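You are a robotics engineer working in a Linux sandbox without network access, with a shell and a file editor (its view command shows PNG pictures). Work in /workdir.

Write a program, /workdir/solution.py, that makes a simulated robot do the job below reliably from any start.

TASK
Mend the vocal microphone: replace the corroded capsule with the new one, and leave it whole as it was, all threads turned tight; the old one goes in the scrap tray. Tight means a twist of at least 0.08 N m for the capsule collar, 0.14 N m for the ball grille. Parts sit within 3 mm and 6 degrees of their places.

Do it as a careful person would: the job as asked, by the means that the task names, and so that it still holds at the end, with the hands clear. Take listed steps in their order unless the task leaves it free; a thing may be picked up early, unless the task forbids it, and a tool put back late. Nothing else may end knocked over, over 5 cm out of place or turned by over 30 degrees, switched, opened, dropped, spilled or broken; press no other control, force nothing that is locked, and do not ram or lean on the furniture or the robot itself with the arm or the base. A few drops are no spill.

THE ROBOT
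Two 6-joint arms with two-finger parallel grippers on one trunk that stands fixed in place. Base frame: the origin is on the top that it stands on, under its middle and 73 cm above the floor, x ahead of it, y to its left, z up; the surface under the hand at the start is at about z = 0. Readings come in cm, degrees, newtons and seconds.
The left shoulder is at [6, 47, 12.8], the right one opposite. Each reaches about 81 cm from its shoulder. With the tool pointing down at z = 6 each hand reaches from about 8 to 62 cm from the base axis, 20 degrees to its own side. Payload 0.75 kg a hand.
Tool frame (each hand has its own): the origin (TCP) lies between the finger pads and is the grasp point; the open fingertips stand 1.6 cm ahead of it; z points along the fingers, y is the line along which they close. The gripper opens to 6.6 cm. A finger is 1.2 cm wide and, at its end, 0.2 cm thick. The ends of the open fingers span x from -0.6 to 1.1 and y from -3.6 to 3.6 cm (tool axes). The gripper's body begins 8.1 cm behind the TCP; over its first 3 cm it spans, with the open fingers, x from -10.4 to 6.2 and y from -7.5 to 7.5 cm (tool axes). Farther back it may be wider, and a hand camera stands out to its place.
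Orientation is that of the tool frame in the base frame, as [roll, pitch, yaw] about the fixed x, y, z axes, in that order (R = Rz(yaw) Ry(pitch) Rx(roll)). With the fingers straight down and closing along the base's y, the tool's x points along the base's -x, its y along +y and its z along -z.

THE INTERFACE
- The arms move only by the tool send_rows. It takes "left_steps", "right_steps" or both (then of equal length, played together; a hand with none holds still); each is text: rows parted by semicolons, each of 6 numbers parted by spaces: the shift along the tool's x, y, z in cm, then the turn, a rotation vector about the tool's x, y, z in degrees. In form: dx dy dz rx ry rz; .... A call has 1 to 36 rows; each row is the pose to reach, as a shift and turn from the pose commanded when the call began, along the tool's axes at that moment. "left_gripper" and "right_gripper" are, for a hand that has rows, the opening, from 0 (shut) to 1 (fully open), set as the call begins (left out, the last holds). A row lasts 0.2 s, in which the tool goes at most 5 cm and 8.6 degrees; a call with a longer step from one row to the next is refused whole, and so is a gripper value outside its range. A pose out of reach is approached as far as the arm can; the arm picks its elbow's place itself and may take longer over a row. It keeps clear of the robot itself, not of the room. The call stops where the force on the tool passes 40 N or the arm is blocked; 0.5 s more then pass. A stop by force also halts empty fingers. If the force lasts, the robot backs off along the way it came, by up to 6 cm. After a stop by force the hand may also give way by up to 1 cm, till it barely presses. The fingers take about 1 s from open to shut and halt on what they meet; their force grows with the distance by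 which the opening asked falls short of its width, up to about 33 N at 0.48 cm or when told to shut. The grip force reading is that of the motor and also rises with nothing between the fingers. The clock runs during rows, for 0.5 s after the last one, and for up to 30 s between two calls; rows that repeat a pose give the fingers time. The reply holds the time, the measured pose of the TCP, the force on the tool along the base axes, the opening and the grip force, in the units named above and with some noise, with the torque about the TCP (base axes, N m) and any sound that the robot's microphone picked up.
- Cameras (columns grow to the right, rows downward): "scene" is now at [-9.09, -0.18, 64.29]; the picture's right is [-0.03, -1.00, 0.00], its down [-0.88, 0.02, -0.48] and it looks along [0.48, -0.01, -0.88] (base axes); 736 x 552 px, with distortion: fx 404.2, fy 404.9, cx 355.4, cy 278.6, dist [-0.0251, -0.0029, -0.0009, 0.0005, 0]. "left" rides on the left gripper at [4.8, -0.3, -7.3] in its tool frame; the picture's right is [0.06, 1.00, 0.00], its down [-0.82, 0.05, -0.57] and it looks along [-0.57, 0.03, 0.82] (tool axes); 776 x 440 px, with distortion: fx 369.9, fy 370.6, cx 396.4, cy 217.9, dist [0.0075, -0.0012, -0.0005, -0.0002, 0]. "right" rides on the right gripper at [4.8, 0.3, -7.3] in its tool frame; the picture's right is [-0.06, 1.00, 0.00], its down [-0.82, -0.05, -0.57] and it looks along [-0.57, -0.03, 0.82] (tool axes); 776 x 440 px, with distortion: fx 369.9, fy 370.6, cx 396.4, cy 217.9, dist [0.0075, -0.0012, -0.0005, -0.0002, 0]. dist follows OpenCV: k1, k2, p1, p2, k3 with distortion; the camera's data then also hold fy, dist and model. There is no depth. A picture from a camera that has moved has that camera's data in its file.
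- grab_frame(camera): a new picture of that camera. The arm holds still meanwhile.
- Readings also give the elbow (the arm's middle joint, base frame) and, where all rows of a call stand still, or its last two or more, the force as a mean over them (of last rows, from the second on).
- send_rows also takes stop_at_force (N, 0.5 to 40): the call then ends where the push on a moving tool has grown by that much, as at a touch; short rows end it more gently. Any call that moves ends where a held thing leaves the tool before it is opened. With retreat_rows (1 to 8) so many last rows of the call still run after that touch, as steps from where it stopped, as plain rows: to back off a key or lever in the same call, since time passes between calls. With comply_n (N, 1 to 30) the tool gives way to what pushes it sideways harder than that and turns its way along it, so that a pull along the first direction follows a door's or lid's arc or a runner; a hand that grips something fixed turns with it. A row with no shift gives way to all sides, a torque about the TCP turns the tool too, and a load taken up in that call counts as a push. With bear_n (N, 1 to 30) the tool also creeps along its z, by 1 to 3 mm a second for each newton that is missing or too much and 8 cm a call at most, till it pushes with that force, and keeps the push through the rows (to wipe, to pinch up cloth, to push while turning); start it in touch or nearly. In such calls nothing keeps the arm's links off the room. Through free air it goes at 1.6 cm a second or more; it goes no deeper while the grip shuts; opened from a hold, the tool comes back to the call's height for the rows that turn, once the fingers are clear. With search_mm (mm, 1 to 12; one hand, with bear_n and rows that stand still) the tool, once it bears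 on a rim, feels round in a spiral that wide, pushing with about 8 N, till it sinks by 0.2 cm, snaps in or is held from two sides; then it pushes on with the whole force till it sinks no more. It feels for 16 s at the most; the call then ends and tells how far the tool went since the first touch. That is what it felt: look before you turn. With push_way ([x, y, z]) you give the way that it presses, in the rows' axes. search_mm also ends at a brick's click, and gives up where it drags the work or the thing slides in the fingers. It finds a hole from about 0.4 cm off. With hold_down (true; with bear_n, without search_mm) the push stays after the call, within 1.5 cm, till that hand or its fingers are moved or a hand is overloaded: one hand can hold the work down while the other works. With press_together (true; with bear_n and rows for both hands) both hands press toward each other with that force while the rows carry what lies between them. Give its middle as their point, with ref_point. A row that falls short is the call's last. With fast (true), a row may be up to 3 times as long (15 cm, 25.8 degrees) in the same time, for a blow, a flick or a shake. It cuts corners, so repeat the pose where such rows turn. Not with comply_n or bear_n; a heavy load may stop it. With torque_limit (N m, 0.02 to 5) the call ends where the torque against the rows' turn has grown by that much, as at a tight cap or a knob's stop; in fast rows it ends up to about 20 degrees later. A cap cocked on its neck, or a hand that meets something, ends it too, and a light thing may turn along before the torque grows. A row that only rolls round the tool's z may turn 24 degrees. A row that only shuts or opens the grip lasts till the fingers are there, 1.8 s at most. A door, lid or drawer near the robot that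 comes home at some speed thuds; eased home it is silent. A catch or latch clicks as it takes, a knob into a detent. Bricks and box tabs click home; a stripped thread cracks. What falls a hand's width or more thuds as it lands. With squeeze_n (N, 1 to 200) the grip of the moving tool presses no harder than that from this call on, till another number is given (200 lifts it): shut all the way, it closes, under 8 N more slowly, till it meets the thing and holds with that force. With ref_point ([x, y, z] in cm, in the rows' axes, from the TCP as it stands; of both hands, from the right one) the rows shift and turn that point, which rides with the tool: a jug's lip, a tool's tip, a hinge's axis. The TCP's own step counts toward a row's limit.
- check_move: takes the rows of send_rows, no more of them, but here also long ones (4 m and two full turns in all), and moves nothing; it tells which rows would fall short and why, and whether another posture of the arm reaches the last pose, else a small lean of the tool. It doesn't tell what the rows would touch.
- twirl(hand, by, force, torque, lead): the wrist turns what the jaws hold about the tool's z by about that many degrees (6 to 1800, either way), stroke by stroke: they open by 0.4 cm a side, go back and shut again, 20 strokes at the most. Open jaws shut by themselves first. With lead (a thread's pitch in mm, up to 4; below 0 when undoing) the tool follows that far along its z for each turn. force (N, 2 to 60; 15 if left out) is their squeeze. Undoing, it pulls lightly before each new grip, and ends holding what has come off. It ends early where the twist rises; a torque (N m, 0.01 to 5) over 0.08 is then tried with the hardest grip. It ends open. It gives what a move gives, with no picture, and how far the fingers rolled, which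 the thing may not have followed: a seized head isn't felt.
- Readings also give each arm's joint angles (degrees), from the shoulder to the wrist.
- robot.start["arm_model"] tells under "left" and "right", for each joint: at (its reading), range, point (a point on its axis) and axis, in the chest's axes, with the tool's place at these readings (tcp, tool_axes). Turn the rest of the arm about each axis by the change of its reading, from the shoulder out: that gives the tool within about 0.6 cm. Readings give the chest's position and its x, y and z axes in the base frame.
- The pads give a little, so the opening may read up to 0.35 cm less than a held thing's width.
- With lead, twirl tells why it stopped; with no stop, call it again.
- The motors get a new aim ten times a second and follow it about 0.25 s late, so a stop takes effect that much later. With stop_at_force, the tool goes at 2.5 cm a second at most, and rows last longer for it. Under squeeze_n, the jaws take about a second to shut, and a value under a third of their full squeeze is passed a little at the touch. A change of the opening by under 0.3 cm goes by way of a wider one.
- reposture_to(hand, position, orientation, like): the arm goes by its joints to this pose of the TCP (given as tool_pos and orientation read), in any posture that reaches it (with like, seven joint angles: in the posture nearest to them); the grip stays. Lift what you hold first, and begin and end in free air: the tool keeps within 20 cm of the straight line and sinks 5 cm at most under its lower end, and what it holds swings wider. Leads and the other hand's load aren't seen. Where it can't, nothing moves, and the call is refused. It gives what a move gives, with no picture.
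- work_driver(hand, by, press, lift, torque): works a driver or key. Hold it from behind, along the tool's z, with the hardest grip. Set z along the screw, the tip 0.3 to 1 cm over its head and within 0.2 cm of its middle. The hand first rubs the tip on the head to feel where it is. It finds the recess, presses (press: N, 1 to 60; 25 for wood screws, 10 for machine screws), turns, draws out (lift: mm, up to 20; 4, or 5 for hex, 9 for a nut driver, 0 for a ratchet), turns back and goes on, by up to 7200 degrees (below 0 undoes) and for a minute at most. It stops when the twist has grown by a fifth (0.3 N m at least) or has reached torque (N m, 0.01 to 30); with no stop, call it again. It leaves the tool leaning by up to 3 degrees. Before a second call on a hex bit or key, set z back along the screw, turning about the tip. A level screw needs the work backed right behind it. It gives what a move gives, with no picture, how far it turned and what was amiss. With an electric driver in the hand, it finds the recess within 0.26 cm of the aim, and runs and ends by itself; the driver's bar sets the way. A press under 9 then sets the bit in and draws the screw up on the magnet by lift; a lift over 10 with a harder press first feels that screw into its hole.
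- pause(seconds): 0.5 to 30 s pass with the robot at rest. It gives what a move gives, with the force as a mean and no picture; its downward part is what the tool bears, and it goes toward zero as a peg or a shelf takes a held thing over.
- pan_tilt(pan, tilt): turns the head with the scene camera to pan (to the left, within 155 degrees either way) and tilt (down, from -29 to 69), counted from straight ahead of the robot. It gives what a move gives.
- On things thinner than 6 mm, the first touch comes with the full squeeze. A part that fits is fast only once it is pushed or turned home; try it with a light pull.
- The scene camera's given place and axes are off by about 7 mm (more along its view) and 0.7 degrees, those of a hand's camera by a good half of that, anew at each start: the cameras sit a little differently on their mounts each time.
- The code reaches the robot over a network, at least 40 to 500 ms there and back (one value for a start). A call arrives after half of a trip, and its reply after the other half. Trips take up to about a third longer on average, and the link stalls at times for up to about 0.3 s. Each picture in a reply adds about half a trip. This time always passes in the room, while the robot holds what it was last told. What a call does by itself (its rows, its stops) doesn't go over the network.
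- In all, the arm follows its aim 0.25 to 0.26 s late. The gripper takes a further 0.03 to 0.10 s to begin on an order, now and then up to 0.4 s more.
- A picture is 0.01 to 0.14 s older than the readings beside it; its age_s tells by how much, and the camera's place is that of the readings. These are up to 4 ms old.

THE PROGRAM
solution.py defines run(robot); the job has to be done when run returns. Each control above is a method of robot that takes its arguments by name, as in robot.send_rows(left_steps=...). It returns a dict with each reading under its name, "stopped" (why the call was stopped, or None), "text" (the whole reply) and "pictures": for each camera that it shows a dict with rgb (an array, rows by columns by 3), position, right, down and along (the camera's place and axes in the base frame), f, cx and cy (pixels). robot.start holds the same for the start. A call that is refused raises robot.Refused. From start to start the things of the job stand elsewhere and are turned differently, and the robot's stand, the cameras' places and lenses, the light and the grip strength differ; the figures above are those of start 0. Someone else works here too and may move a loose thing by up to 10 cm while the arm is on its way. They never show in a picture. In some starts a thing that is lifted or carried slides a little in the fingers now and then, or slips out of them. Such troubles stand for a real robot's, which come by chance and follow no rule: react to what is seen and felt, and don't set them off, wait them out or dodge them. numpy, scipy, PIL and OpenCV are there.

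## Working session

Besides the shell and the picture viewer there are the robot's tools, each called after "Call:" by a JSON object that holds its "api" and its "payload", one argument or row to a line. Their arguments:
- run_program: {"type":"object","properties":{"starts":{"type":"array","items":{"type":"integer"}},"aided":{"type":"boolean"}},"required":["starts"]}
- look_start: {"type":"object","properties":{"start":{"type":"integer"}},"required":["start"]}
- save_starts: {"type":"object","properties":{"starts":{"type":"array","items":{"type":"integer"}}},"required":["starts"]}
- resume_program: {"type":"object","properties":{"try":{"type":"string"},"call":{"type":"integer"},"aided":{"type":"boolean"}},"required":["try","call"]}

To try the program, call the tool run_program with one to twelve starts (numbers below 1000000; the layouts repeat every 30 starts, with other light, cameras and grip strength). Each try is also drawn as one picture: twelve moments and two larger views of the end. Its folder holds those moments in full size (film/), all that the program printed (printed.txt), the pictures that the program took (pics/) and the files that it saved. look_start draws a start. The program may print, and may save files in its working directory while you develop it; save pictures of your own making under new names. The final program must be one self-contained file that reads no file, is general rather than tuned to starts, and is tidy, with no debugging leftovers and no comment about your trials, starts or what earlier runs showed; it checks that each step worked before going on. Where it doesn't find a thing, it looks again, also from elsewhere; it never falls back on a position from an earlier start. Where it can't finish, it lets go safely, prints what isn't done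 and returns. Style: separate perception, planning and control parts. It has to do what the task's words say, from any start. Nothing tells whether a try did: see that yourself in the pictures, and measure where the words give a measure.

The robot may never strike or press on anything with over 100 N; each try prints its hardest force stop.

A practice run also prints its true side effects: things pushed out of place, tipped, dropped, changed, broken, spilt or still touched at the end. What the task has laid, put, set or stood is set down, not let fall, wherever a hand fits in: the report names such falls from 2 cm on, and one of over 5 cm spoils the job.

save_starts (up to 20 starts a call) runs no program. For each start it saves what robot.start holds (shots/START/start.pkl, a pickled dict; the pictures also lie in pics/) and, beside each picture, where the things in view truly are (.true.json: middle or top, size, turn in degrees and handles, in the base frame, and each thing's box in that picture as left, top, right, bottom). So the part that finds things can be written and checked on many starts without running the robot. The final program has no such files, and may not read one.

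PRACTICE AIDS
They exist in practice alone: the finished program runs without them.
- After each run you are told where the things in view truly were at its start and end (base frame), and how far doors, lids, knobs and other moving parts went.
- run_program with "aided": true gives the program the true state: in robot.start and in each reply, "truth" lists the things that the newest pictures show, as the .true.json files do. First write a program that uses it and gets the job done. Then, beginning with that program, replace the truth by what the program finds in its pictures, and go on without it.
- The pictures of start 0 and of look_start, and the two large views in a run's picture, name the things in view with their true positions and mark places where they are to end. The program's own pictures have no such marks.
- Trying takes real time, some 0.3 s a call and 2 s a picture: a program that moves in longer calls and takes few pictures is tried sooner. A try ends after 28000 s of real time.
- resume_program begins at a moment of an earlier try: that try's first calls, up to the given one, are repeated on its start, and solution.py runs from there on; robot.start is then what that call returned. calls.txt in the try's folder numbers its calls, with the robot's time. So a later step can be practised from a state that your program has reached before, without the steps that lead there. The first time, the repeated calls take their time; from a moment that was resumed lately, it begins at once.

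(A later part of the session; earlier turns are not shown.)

View /workdir/dev/s1.png

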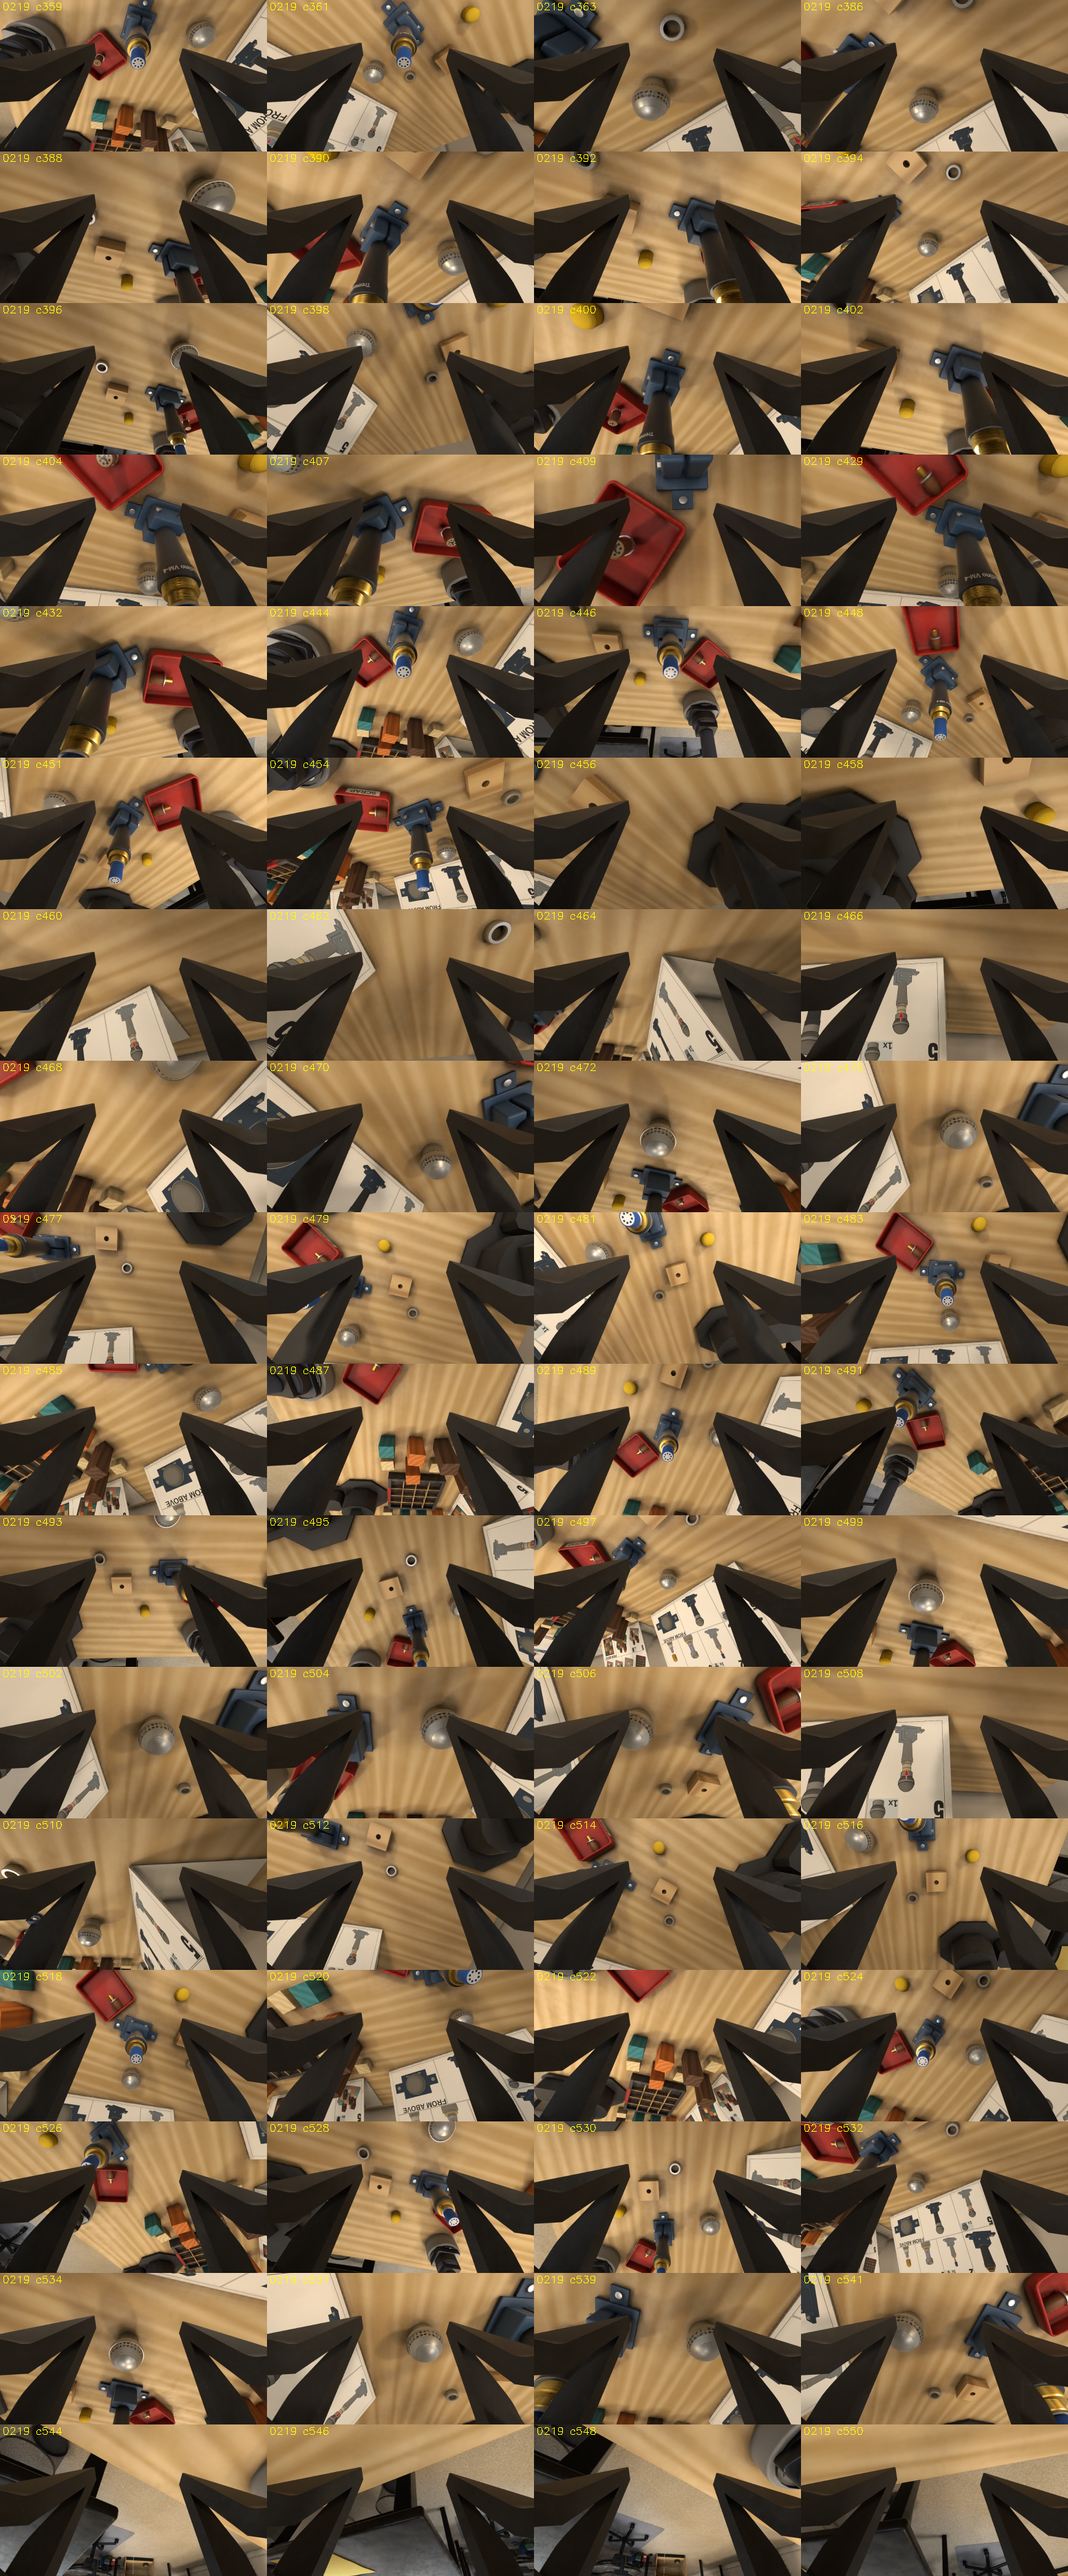

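View /workdir/runs/045_start70219/film.png

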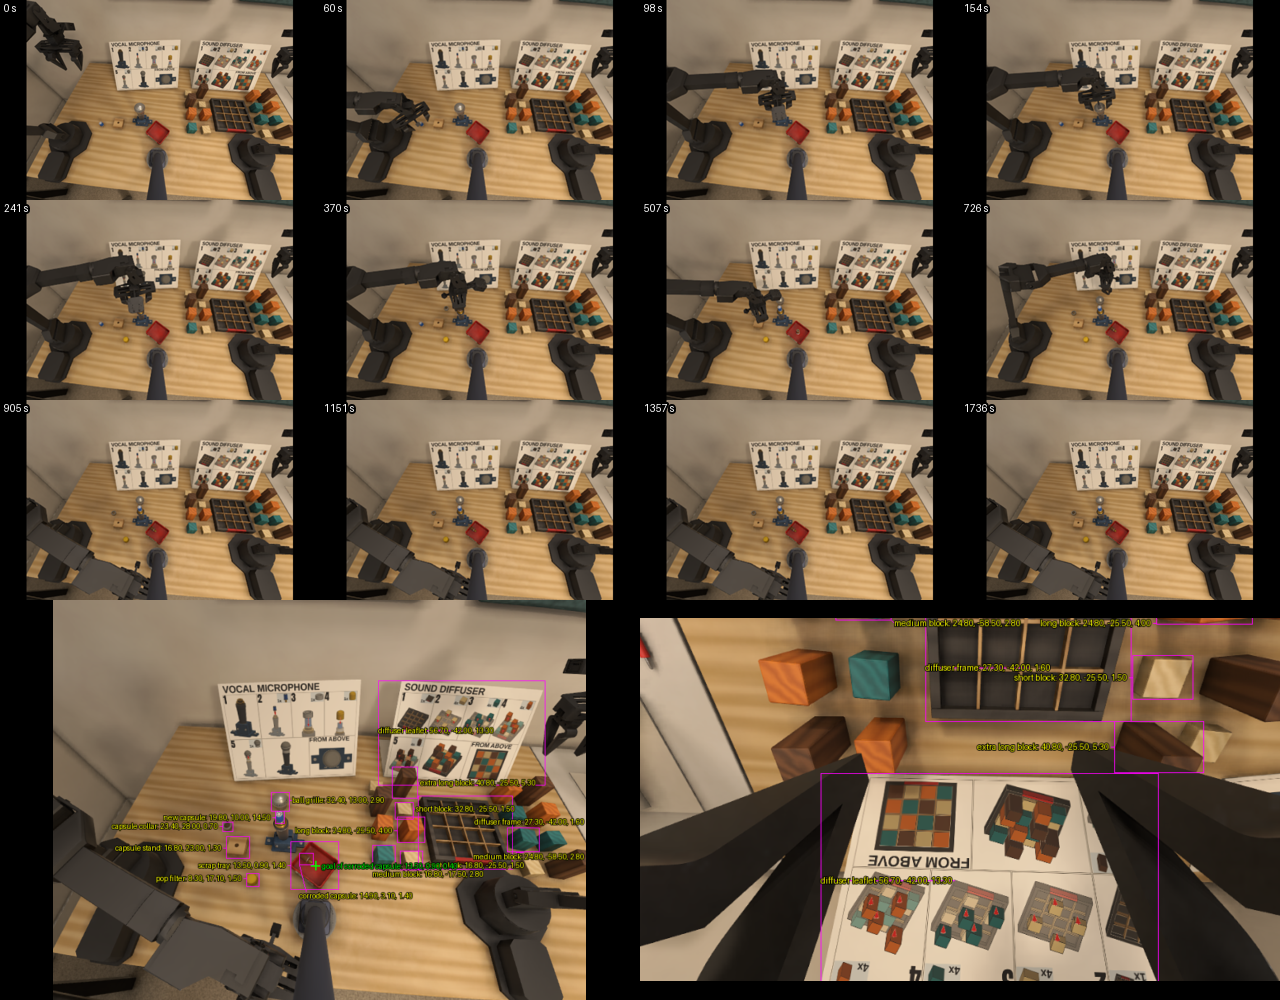

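```bash
cd /workdir; ls; wc -l src/*; cat src/f_hand.py
```

```text
__pycache__
build.sh
dev
final.sh
pics
runs
shots
solution.py
src
start0
  134 src/a_geometry.py
  124 src/b_parts.py
  123 src/c1_views.py
  118 src/c2_fit.py
   71 src/c3_calibration.py
   77 src/c4_maps.py
   57 src/c5_finding.py
  120 src/d1_bench.py
  236 src/d2_planner.py
  171 src/e_arm.py
  396 src/f_hand.py
  182 src/g_job.py
 1809 total
# ======================================================================
# Control: looking and handling
# ======================================================================

class Scout:
    """Carries the hand's camera about, and enters what it finds in the record of the bench."""

    # Poses (TCP, heading, lean) that together show the table in front of the robot from all sides.
    SWEEP = (((21, 30, 26), 0, 20), ((12, 22, 25), 10, 25), ((16, 15, 24), 70, 10), ((14, 8, 24), 0, 15),
             ((20, 2, 24), -35, 0), ((20, 1, 24), -90, 0), ((18, 16, 25), -75, 18), ((26, 8, 24), -140, 0),
             ((26, 19, 24), -185, 10), ((22, 30, 24), -110, 15), ((17, 28, 24), -45, -15))

    def __init__(self, hand):
        self.hand, self.arm, self.bench, self.planner = hand, hand.arm, hand.bench, hand.planner
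        self.mapper = None

    def _views_from(self, poses):
        """Views from those of the poses that the hand can get to."""
        views = []
        for pose in poses:
            joints = self.planner.posture(pose)
            if joints is None:
                continue
            way = [joints] if self.bench.mic is None else self.hand.way_to(pose)
            if way is not None:
                self.arm.travel(way)
                views.append(self.arm.look())
        return views

    def sweep(self, turn=0.0):
        views = self._views_from(frame(at, tool_axes(heading + turn, lean)) for at, heading, lean in self.SWEEP)
        if not views:
            raise Setback("the table can't be looked over")
        return views

    def look_at(self, point, distance, count, without=None):
        """Views of a point from different sides."""
        views = []
        for _ in range(count + 4):
            with suppress(NoWay):
                self.hand.go(self.planner.viewpoint(np.array(point), distance, [view.tool for view in views], without))
                views.append(self.arm.look())
            if len(views) == count:
                return views
        raise NoWay("there is no clear way to a good view")

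    def survey(self):
        """Calibrates the arm and its camera, and finds the things on the table."""
        bench, calibration = self.bench, Calibration(self.arm.rig)
        for turn in (0, 15, -15):
            calibration.add(self.sweep(turn))
            calibration.by_features()
            self.mapper = Mapper(calibration.views)
            bench.mic = find_microphone(self.mapper, calibration.views)
            if bench.mic is not None:
                break
        else:
            raise Setback("the microphone wasn't found")
        overhead = [frame((*bench.mic, 22.5), tool_axes(heading)) for heading in (-170, -100, -10, 80)]
        calibration.add(self._views_from(overhead))
        bench.mic = calibration.by_edges(bench.mic)
        self.chart(calibration.views)

    def chart(self, views):
        bench, mapper = self.bench, self.mapper
        bench.tray = mapper.tray(views)
        known = mapper.near(bench.mic, 8)
        if bench.tray is not None:
            known |= mapper.near(bench.tray.mean(0), 9)
        relief = mapper.relief(views) * ~known
        open_table = ndimage.maximum_filter(relief, 7) < 9
        for spot, _ in mapper.spots(views, NEW.colour, 1.0, 2.0, ndimage.minimum_filter(relief, 3) < 9, 1):
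            bench.places[NEW] = spot
            known |= mapper.near(spot, 2)
            relief *= ~mapper.near(spot, 3)
        holes = mapper.spots(views, "hole", 0.5, STAND[1], open_table & ~known & mapper.near(bench.mic, 28), 1)
        bench.lumps = [spot for spot, merit in holes if merit > 0.2]
        bench.set_relief(relief)

    def _spots(self, part, views, within=True):
        """Likely places of a loose part."""
        bench, mapper, shape = self.bench, self.mapper, part.shape
        allowed = (ndimage.minimum_filter(bench.relief, 5) < 9) & mapper.near(bench.FOOT, 72) & within
        for place, radius in ((bench.mic, 2), (bench.FOOT, 15), (bench.POLE, 5)):
            allowed &= ~mapper.near(place, radius)
        for other, pose in bench.poses.items():
            allowed &= ~mapper.near(other.waist_at(pose), other.shape.radius + 0.5)
        return [spot for spot, _ in mapper.spots(views, part.colour, shape.radius, 0.55 * shape.height, allowed)]

    def _inspect(self, part, place):
        """Looks closely at a place; yields poses of the part, with their support, there or near by."""
        for _ in range(2):
            self.bench.lose(part, place)
            views = self.look_at((*place, 1.5), 19, 2, part)
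            spots = self._spots(part, views, self.mapper.near(place, 9))
            for spot in spots[:2]:
                if np.linalg.norm(spot - place) < 4:
                    yield find_resting(part, spot, views, self.bench.shapes(part))
            if not spots or np.linalg.norm(spots[0] - place) < 4:
                break
            place = spots[0]

    def on_microphone(self, part):
        """The pose of a part on the microphone, or None if it isn't there."""
        views = self.look_at((*self.bench.mic, part.seat + part.waist), 16, 2, part)
        pose, support = find_on_microphone(part, views, self.bench.shapes(part), self.bench.mic)
        return pose if support > SEEN + 0.1 else None

    def _places(self, part, last):
        """Places to look for a part: where it was last, then around there, then anywhere on the table."""
        if last is not None:
            if not self.bench.over_mic(last):
                yield last
            with suppress(NoWay):
                yield from self._spots(part, self.look_at((*last, 1.5), 28, 3, part))
        for turn in (0, 15):
            yield from self._spots(part, self.sweep(turn))

    def _search(self, part, last):
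        """The pose of a loose part: the first at which it is plainly seen, else the likeliest, else None."""
        best, most = None, SEEN
        for place in self._places(part, last):
            with suppress(NoWay):
                for pose, support in self._inspect(part, place):
                    if support > most:
                        best, most = pose, support
                    if most > PLAINLY_SEEN - 0.05:
                        return best
        return best

    def find(self, part):
        bench, last = self.bench, self.bench.places.get(part)
        pose = self.on_microphone(part) if last is not None and bench.over_mic(last) else None
        if pose is None:
            bench.take(part)
            pose = self._search(part, last)
        if pose is None:
            bench.take(part)
            raise Setback(f"the {part.name} wasn't found")
        bench.put(part, pose)

    def find_tray(self):
        """Finds the scrap tray, and returns the views that showed it."""
        bench = self.bench
        searches = [self.sweep, lambda: self.sweep(15)]
        if bench.tray is not None:
            searches.insert(0, lambda: self.look_at((*bench.tray.mean(0), 1.0), 26, 2))
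        for search in searches:
            with suppress(NoWay):
                views = search()
                tray = self.mapper.tray(views)
                if tray is not None:
                    bench.tray = tray
                    return views
        raise Setback("the scrap tray wasn't found")


class Hand:
    """Takes up, sets down, fits and turns the parts."""

    def __init__(self, arm, bench):
        self.arm, self.bench, self.planner = arm, bench, Planner(arm.rig, bench)
        self.load = None
        self.lesson = None  # the tool's pose, and the place of the part, as the old capsule was gripped in its socket

    def way_to(self, pose):
        return self.planner.way(self.arm.joints, pose, self.arm.width, self.load)

    def go(self, pose):
        way = None if pose is None else self.way_to(pose)
        if way is None:
            self.planner.shun()
            raise NoWay("there is no clear way")
        self.arm.travel(way)

    @property
    def emptied(self):
        """Whether the load has left the fingers."""
        return self.load is not None and self.arm.width < 0.4 * self.load.part.width

    def check_load(self):
        """Sees how the part lies in the fingers, and returns the view."""
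        load, view = self.load, self.arm.look()
        if self.emptied:
            raise Setback(f"the {load.part.name} isn't in the fingers")
        hold, support = find_held(load, view)
        load.seen = support > SEEN + 0.1
        if load.seen:
            load.hold = hold
        return view

    def pick(self, part, pose):
        """Takes up a part from the table or from the microphone."""
        bench, planner = self.bench, self.planner
        grasp = planner.grasp(part, pose)
        if grasp is None:
            bench.lose(part, part.waist_at(pose))
            raise Setback(f"the {part.name} can't be reached")
        axes, depth, opening = grasp
        self.go(planner.grip_on(part, pose, axes, depth)[0] @ frame(-UP * planner.STANDOFF))
        found, support = find_again(part, pose, [self.arm.look()], bench.shapes(part))
        if support < SEEN:
            bench.lose(part, part.waist_at(pose))
            raise Setback(f"the {part.name} isn't where it was")
        tool, load = planner.grip_on(part, pose if part in bench.stack else found, axes, depth)
        self._reach(part, tool, opening)
        if not self._lift(load):
            raise Setback(f"the {part.name} is stuck")

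    def _fumble(self, part, message):
        self.planner.shun()
        self.bench.lose(part, self.arm.pose[:2, 3])
        return Setback(message)

    def _reach(self, part, tool, opening):
        """Brings the open fingers around a part."""
        arm = self.arm
        arm.grip(opening)
        arm.settle(tool @ frame(-UP * (self.planner.STANDOFF - 1)), 0.2)
        if arm.creep(tool, 0.7):
            arm.settle(tool)
        elif np.linalg.norm(arm.pose[:3, 3] - tool[:3, 3]) < 0.6:
            arm.relax()
        else:
            raise self._fumble(part, f"the fingers met something beside the {part.name}")

    def _close_on(self, part):
        self.arm.grip(0, part.squeeze)
        if abs(self.arm.width - part.width) > 0.4:
            raise self._fumble(part, f"the fingers didn't close on the {part.name}")

    def _lift(self, load):
        """Shuts the fingers on a part and lifts it clear, unless it is fast. Tells if it came."""
        arm, bench, part = self.arm, self.bench, load.part
        self._close_on(part)
        self.load, gripped, fitted = load, arm.pose, part in bench.stack
        if not arm.creep(shifted(gripped, UP * 1.2), 0.4, 16, 0.9):
            self.release()
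            return False
        bench.take(part)
        self.raise_load()
        self.check_load()
        place = (gripped @ load.hold)[:2, 3]
        if part is OLD and fitted and load.seen and np.linalg.norm(place - bench.mic) < 0.27:
            self.lesson = gripped, place
        return True

    def raise_load(self):
        """Takes the load straight up till it is clear of the microphone and of the table."""
        tool = self.arm.pose
        foot = apply(tool, self.load.hold[:3, 3])
        rise = (self.load.part.entry + 2 if self.bench.over_mic(foot) and foot[2] > 10 else 4.0) - foot[2]
        if rise > 0.3:
            self.arm.creep(shifted(tool, UP * rise), 0.6, 16)

    def release(self):
        self.arm.relax()
        load, self.load = self.load, None
        self.arm.grip(opening_for(load.part))

    def withdraw(self):
        """Draws the open fingers straight back, and opens them wide."""
        poses = [self.arm.pose @ frame(-UP * way) for way in np.arange(self.planner.STANDOFF, 0.5, -1)]
        for pose in poses:
            if self.planner.posture(pose, self.arm.joints) is not None:
                self.arm.creep(pose, 1.0, 25, 2.0)
                break
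        self.arm.grip(FULL_OPENING)

    def set_down(self, pose):
        """Lowers the load to a pose and lets it go there, unless something is in the way. Tells if it did."""
        arm, load = self.arm, self.load
        self.go(shifted(pose @ inverse(load.hold), UP * 5))
        self.check_load()
        tool = pose @ inverse(load.hold)
        arm.settle(shifted(tool, UP * 4), 0.2)
        if arm.creep(shifted(tool, UP * 0.7), 0.7):
            arm.creep(shifted(tool, -UP * 0.5), 0.25, 6.0, 0.8)
        if arm.pose[2, 3] > tool[2, 3] + 1.5:
            self.planner.shun()
            arm.creep(shifted(tool, UP * 5), 0.7, 16)
            return False
        self.release()
        self.bench.put(load.part, pose)
        self.withdraw()
        return True

    def slide_on(self, heading, miss):
        """Lowers the load onto the microphone, aiming off by miss, and lets it go if it went down to its seat."""
        arm, bench, load, part = self.arm, self.bench, self.load, self.load.part
        self.go(bench.on_mic(part.entry + 2, heading) @ inverse(load.hold))
        view = self.check_load()
        if not load.fit_to_mount:
            return False
        axis = self._axis(view)

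        def tool_at(height):
            return upright(*(axis + miss), height, heading) @ inverse(load.hold)

        arm.settle(tool_at(part.entry + 1.2), 0.15)
        arm.creep(tool_at(part.entry + 0.3), 0.4)
        arm.settle(tool_at(part.entry + 0.3), 0.05)
        if not self._press_home(tool_at(part.seat)):
            arm.relax()
            return False
        self.release()
        bench.stack.append(part)
        self.withdraw()
        return True

    def _axis(self, view):
        """Where to aim the load: where the old capsule came from, if the hand is turned as it was then."""
        if self.lesson is not None and np.linalg.norm(difference(self.lesson[0], view.tool)[3:]) < 22:
            return self.lesson[1]
        hiding = self.bench.shapes()[1:] + [(self.load.part.shape, view.tool @ self.load.hold)]
        return find_handle(self.bench.mic, view, hiding)

    def _press_home(self, seated):
        """Pushes the load lightly down, and wiggles it where it catches. Tells if the tool got to its pose."""
        arm, goal = self.arm, shifted(seated, -UP * 0.9)
        for radius in (0, 0.25, 0.35, 0.45):
            if radius:
                arm.wiggle(radius)
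                goal[:2, 3] = arm.pose[:2, 3]
            arm.creep(goal, 0.3, 10, 0.9)
            if arm.pose[2, 3] < seated[2, 3] + 0.25:
                return True
        return False

    def _surround(self, part, foot, turn):
        """Brings the open fingers around a threaded part. Returns the heading at which tightening strokes begin."""
        planner = self.planner
        heading = planner.stroke(part)
        if heading is None:
            raise Setback(f"the hand has no room to turn the {part.name}")
        tool = planner.screwing(part, foot, heading - turn)
        self.go(shifted(tool, UP * planner.STANDOFF))
        self._reach(part, tool, opening_for(part))
        return heading

    def _regrip(self, part, foot, heading):
        """Opens the fingers a little, rolls them to a heading and shuts them on the part again."""
        arm, tool = self.arm, self.planner.screwing(part, foot, heading)
        joints = self.planner.posture(tool)
        if joints is None:
            raise self._fumble(part, f"the hand can't get a new grip on the {part.name}")
        arm.grip(min(part.width + 1.2, FULL_OPENING))
        arm.roll_freely((joints - arm.joints) @ arm.rig.chain.roll)
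        arm.settle(tool)
        self._close_on(part)

    def unscrew(self, part, foot):
        """Turns a part till its thread lets go, and lifts it off."""
        arm, planner = self.arm, self.planner
        heading = self._surround(part, foot, planner.STROKE)
        for _ in range(int(2.5 * THREAD_TURNS * 360 / planner.STROKE)):
            self._regrip(part, min(foot, part.seat), heading - planner.STROKE)
            arm.roll_freely(-planner.STROKE)
            foot += THREAD_PITCH * planner.STROKE / 360
            if foot > part.seat + 0.01:
                arm.grip(min(part.width + 1.2, FULL_OPENING))
                tool, load = planner.grip_on(part, self.bench.on_mic(part.seat), tool_axes(heading), part.depth)
                arm.settle(tool)
                if self._lift(load):
                    return
        raise Setback(f"the {part.name} doesn't come off")

    def tighten(self, part, foot):
        """Turns a part till its thread has met the shoulder. Tells if it did."""
        planner, stops = self.planner, 0
        heading = self._surround(part, foot, 0)
        for _ in range(int(2.5 * THREAD_TURNS * 360 / planner.STROKE)):
            self._regrip(part, max(foot, part.home), heading)
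            foot -= THREAD_PITCH * planner.STROKE / 360
            stops = stops + 1 if self._tightening_stroke(part) else 0
            # A stop that comes earlier than the thread's length suggests has to be felt again from a new grip.
            if stops > (foot > part.home + 0.03):
                break
        else:
            stops = 0
        self.arm.grip(opening_for(part))
        self.withdraw()
        return stops > 0

    def _tightening_stroke(self, part):
        """Rolls briskly till the twist rises, then by little steps. Tells if the full twist was reached."""
        arm, start, slack = self.arm, self.arm.aim, None
        while (left := self.planner.STROKE - (arm.aim - start) @ arm.rig.chain.roll) > 2:
            if slack is None or slack > 5:
                slack = 0 if arm.roll(left, 8, torque_limit=0.08) else None
                continue
            arm.roll(2.0)
            if arm.twist > part.twist:
                return True
            slack = slack + 1 if arm.twist < 0.08 else 0
        return False
```

```bash
cd /workdir; cat src/c4_maps.py; cat src/c5_finding.py
```

```text
# ======================================================================
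# Perception: colours and maps of the table
# ======================================================================

class Mapper:
    """Lays what many views show over a grid on the table. Colours count relative to the table's own."""

    CELL = 0.5
    GRID = np.stack(np.meshgrid(np.arange(-14, 54, CELL), np.arange(-42, 54, CELL), indexing="ij"), axis=-1)
    COLOURS = {
        "wood": ((-0.09, -0.35, -1.1), (0.2, 0.13, 2)),
        "hole": ((-0.1, -0.6, -9), (0.5, 0.3, -0.9)),
        "slate": ((-0.6, 0.42, -9), (-0.28, 0.75, 0.1)),
        "blue": ((-1.5, 0.72, -9), (-0.3, 2.0, 2)),
        "red": ((0.45, -0.1, -9), (2.5, 0.7, 2)),
        "yellow": ((-0.3, -3.0, -9), (0.25, -0.6, 2)),
        "brown": ((0.13, -0.4, -9), (0.45, 0.1, 0)),
        "grey": ((-0.32, 0.16, -1.2), (-0.07, 0.55, 2)),
    }

    def __init__(self, views):
        hues = np.concatenate([view.hues[view.clear > 0][::40] for view in views])
        bright = hues[hues[:, 2] > np.percentile(hues[:, 2], 25)]
        self.wood = np.median(bright[bright[:, 1] < np.percentile(bright[:, 1], 70)], axis=0)

    def mask(self, view, colour):
        low, high = self.COLOURS[colour] + self.wood.astype(float)
        return (cv2.inRange(view.hues, low, high) > 0) * view.clear

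    def _votes(self, views, masks, height):
        points = np.dstack([self.GRID, np.full(self.GRID.shape[:2], height)])
        return sum(sample(mask, view.project(points)) for view, mask in zip(views, masks))

    def share(self, views, colour, height):
        """For each cell, the share of the views that show a colour at that height over it."""
        hits = self._votes(views, [self.mask(view, colour) for view in views], height)
        return hits / (self._votes(views, [view.clear for view in views], height) + 1.0)

    def spots(self, views, colour, radius, height, allowed=True, count=3):
        """The best places for a patch of a colour, each with how well it stands out from its surroundings."""
        share = self.share(views, colour, height)
        inner, outer = (ndimage.gaussian_filter(share, size * radius / self.CELL) for size in (0.6, 1.6))
        merit = (inner - outer) * allowed
        peaks = np.argwhere((merit == ndimage.maximum_filter(merit, int(4 * radius / self.CELL) | 1)) & (merit > 0.02))
        found = [(self.GRID[tuple(peak)], float(merit[tuple(peak)])) for peak in peaks]
        return sorted(found, key=lambda spot: -spot[1])[:count]

    def relief(self, views):
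        """For each cell, the least height at which two views see past it to the bare table."""
        masks = [cv2.erode(self.mask(view, "wood"), np.ones((3, 3), np.uint8)) for view in views]
        heights = np.full(self.GRID.shape[:2], 28.0)
        for height in range(26, -1, -2):
            heights[self._votes(views, masks, height) > 1.5] = height
        # Things hide the table behind them too, so they count as rising with the distance from their edge.
        inward = ndimage.distance_transform_edt(heights > 0) * self.CELL
        return ndimage.grey_opening(np.minimum(heights, 7 + 1.5 * inward), 3)

    def tray(self, views):
        """The four corners of the scrap tray, or None if the views don't show all of it."""
        red = np.minimum(self.share(views, "red", 0.2), self.share(views, "red", TRAY_RIM)) > 0.4
        labels, count = ndimage.label(ndimage.binary_closing(red, iterations=2))
        if not count:
            return None
        cells = self.GRID[labels == 1 + np.bincount(labels.ravel())[1:].argmax()]
        box = cv2.minAreaRect(cells.astype(np.float32))
        return cv2.boxPoints(box).astype(float) if 7 < min(box[1]) and max(box[1]) < 12 else None

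    def holds(self, views, tray):
        """Whether something the size of a capsule lies in the tray."""
        inner = tray.mean(0) + 0.75 * (tray - tray.mean(0))
        inside = np.zeros(self.GRID.shape[:2], np.uint8)
        cv2.fillConvexPoly(inside, np.round((inner - self.GRID[0, 0]) / self.CELL).astype(np.int32)[:, ::-1], 1)
        return ((self.share(views, "red", TRAY_FLOOR + 1) < 0.3) * inside).sum() * self.CELL ** 2 > 1.0

    @classmethod
    def near(cls, place, radius):
        return np.linalg.norm(cls.GRID - place[:2], axis=-1) < radius
# ======================================================================
# Perception: finding the parts
# ======================================================================

# The share of its outline that the pictures must bear out for a thing to count as seen.
SEEN, PLAINLY_SEEN = 0.35, 0.55


def find_microphone(mapper, views):
    """Where the whole microphone stands, or None."""
    fits = [fit_pose(GRILLE.shape, upright(*spot, GRILLE.home), views, (4, 4, 0.8, 0, 0, 0))
            for spot, _ in mapper.spots(views, "slate", 3.5, 1.5)]
    pose, support = max(fits, key=lambda fit: fit[1], default=(None, 0))
    return pose[:2, 3] if support > SEEN - 0.1 else None


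def find_resting(part, place, views, others):
    """The pose and support of a part that rests near a place in any way, on the table or on something low."""
    guesses = [(part.resting(place, 1.0, 0, tilt), (1.6, 1.6, 1.7, 0, 0, 0)) for tilt in (0, 180)]
    guesses += [(part.resting(place, 0.3, heading, tilt), (0.9, 1.4, 1.4, 16, 14, 0))
                for heading, tilt in product(range(0, 360, 30), part.lying)]
    rough = [(*refine_pose(part.shape, seed, views, spread, others, (4, 2)), spread)
             for pose, spread in guesses for seed in search_pose(part.shape, pose, views, spread, others, 2)]
    rough.sort(key=lambda fit: -fit[1])
    fits = [refine_pose(part.shape, pose, views, spread, others) for pose, _, spread in rough[:4]]
    return max(fits, key=lambda fit: fit[1])


def find_again(part, pose, views, others):
    """The pose and support of a part that should still be about where it was."""
    spread = (0.1, 0.9, 0.9, 8, 2, 0) if abs(pose[2, 2]) < 0.8 else (0.9, 0.9, 0.06, 0, 0, 0)
    return fit_pose(part.shape, pose, views, spread, others)


def find_on_microphone(part, views, others, place):
    """The pose and support of a part that sits on the microphone, or has stuck on its way down."""
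    fits = [fit_pose(part.shape, upright(*place, part.seat), views, (0.06, 0.06, 0.4, 3, 3, 0), others)]
    if fits[0][1] < PLAINLY_SEEN:
        fits += [fit_pose(part.shape, upright(*place, height), views, (0.5, 0.5, 0.6, 18, 18, 0), others)
                 for height in np.arange(part.entry + 0.2, part.seat, -0.9)]
    return max(((pose, support * (pose[2, 3] > part.home - 0.22)) for pose, support in fits), key=lambda fit: fit[1])


def find_handle(place, view, others):
    """The place of the microphone's axis, corrected by as much as one view shows beyond doubt."""
    pose, support = fit_pose(HANDLE, upright(*place), [view], (0.4, 0.4, 0, 0, 0, 0), others)
    gap = pose[:2, 3] - place
    return place + unit(gap) * max(np.linalg.norm(gap) - 0.05, 0) * (support > SEEN)


def find_held(load, view):
    """The pose in the tool's frame, and the support, of a part in the fingers."""
    best = None, 0.0
    for spread in ((0.6, 0.25, 0.6, 2, 10, 0), (1.2, 0.25, 1.4, 3, 45, 0)):
        if best[1] < PLAINLY_SEEN:
            best = max(fit_pose(load.part.shape, view.tool @ load.hold, [view], spread), best, key=lambda fit: fit[1])
    return inverse(view.tool) @ best[0], best[1]
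```

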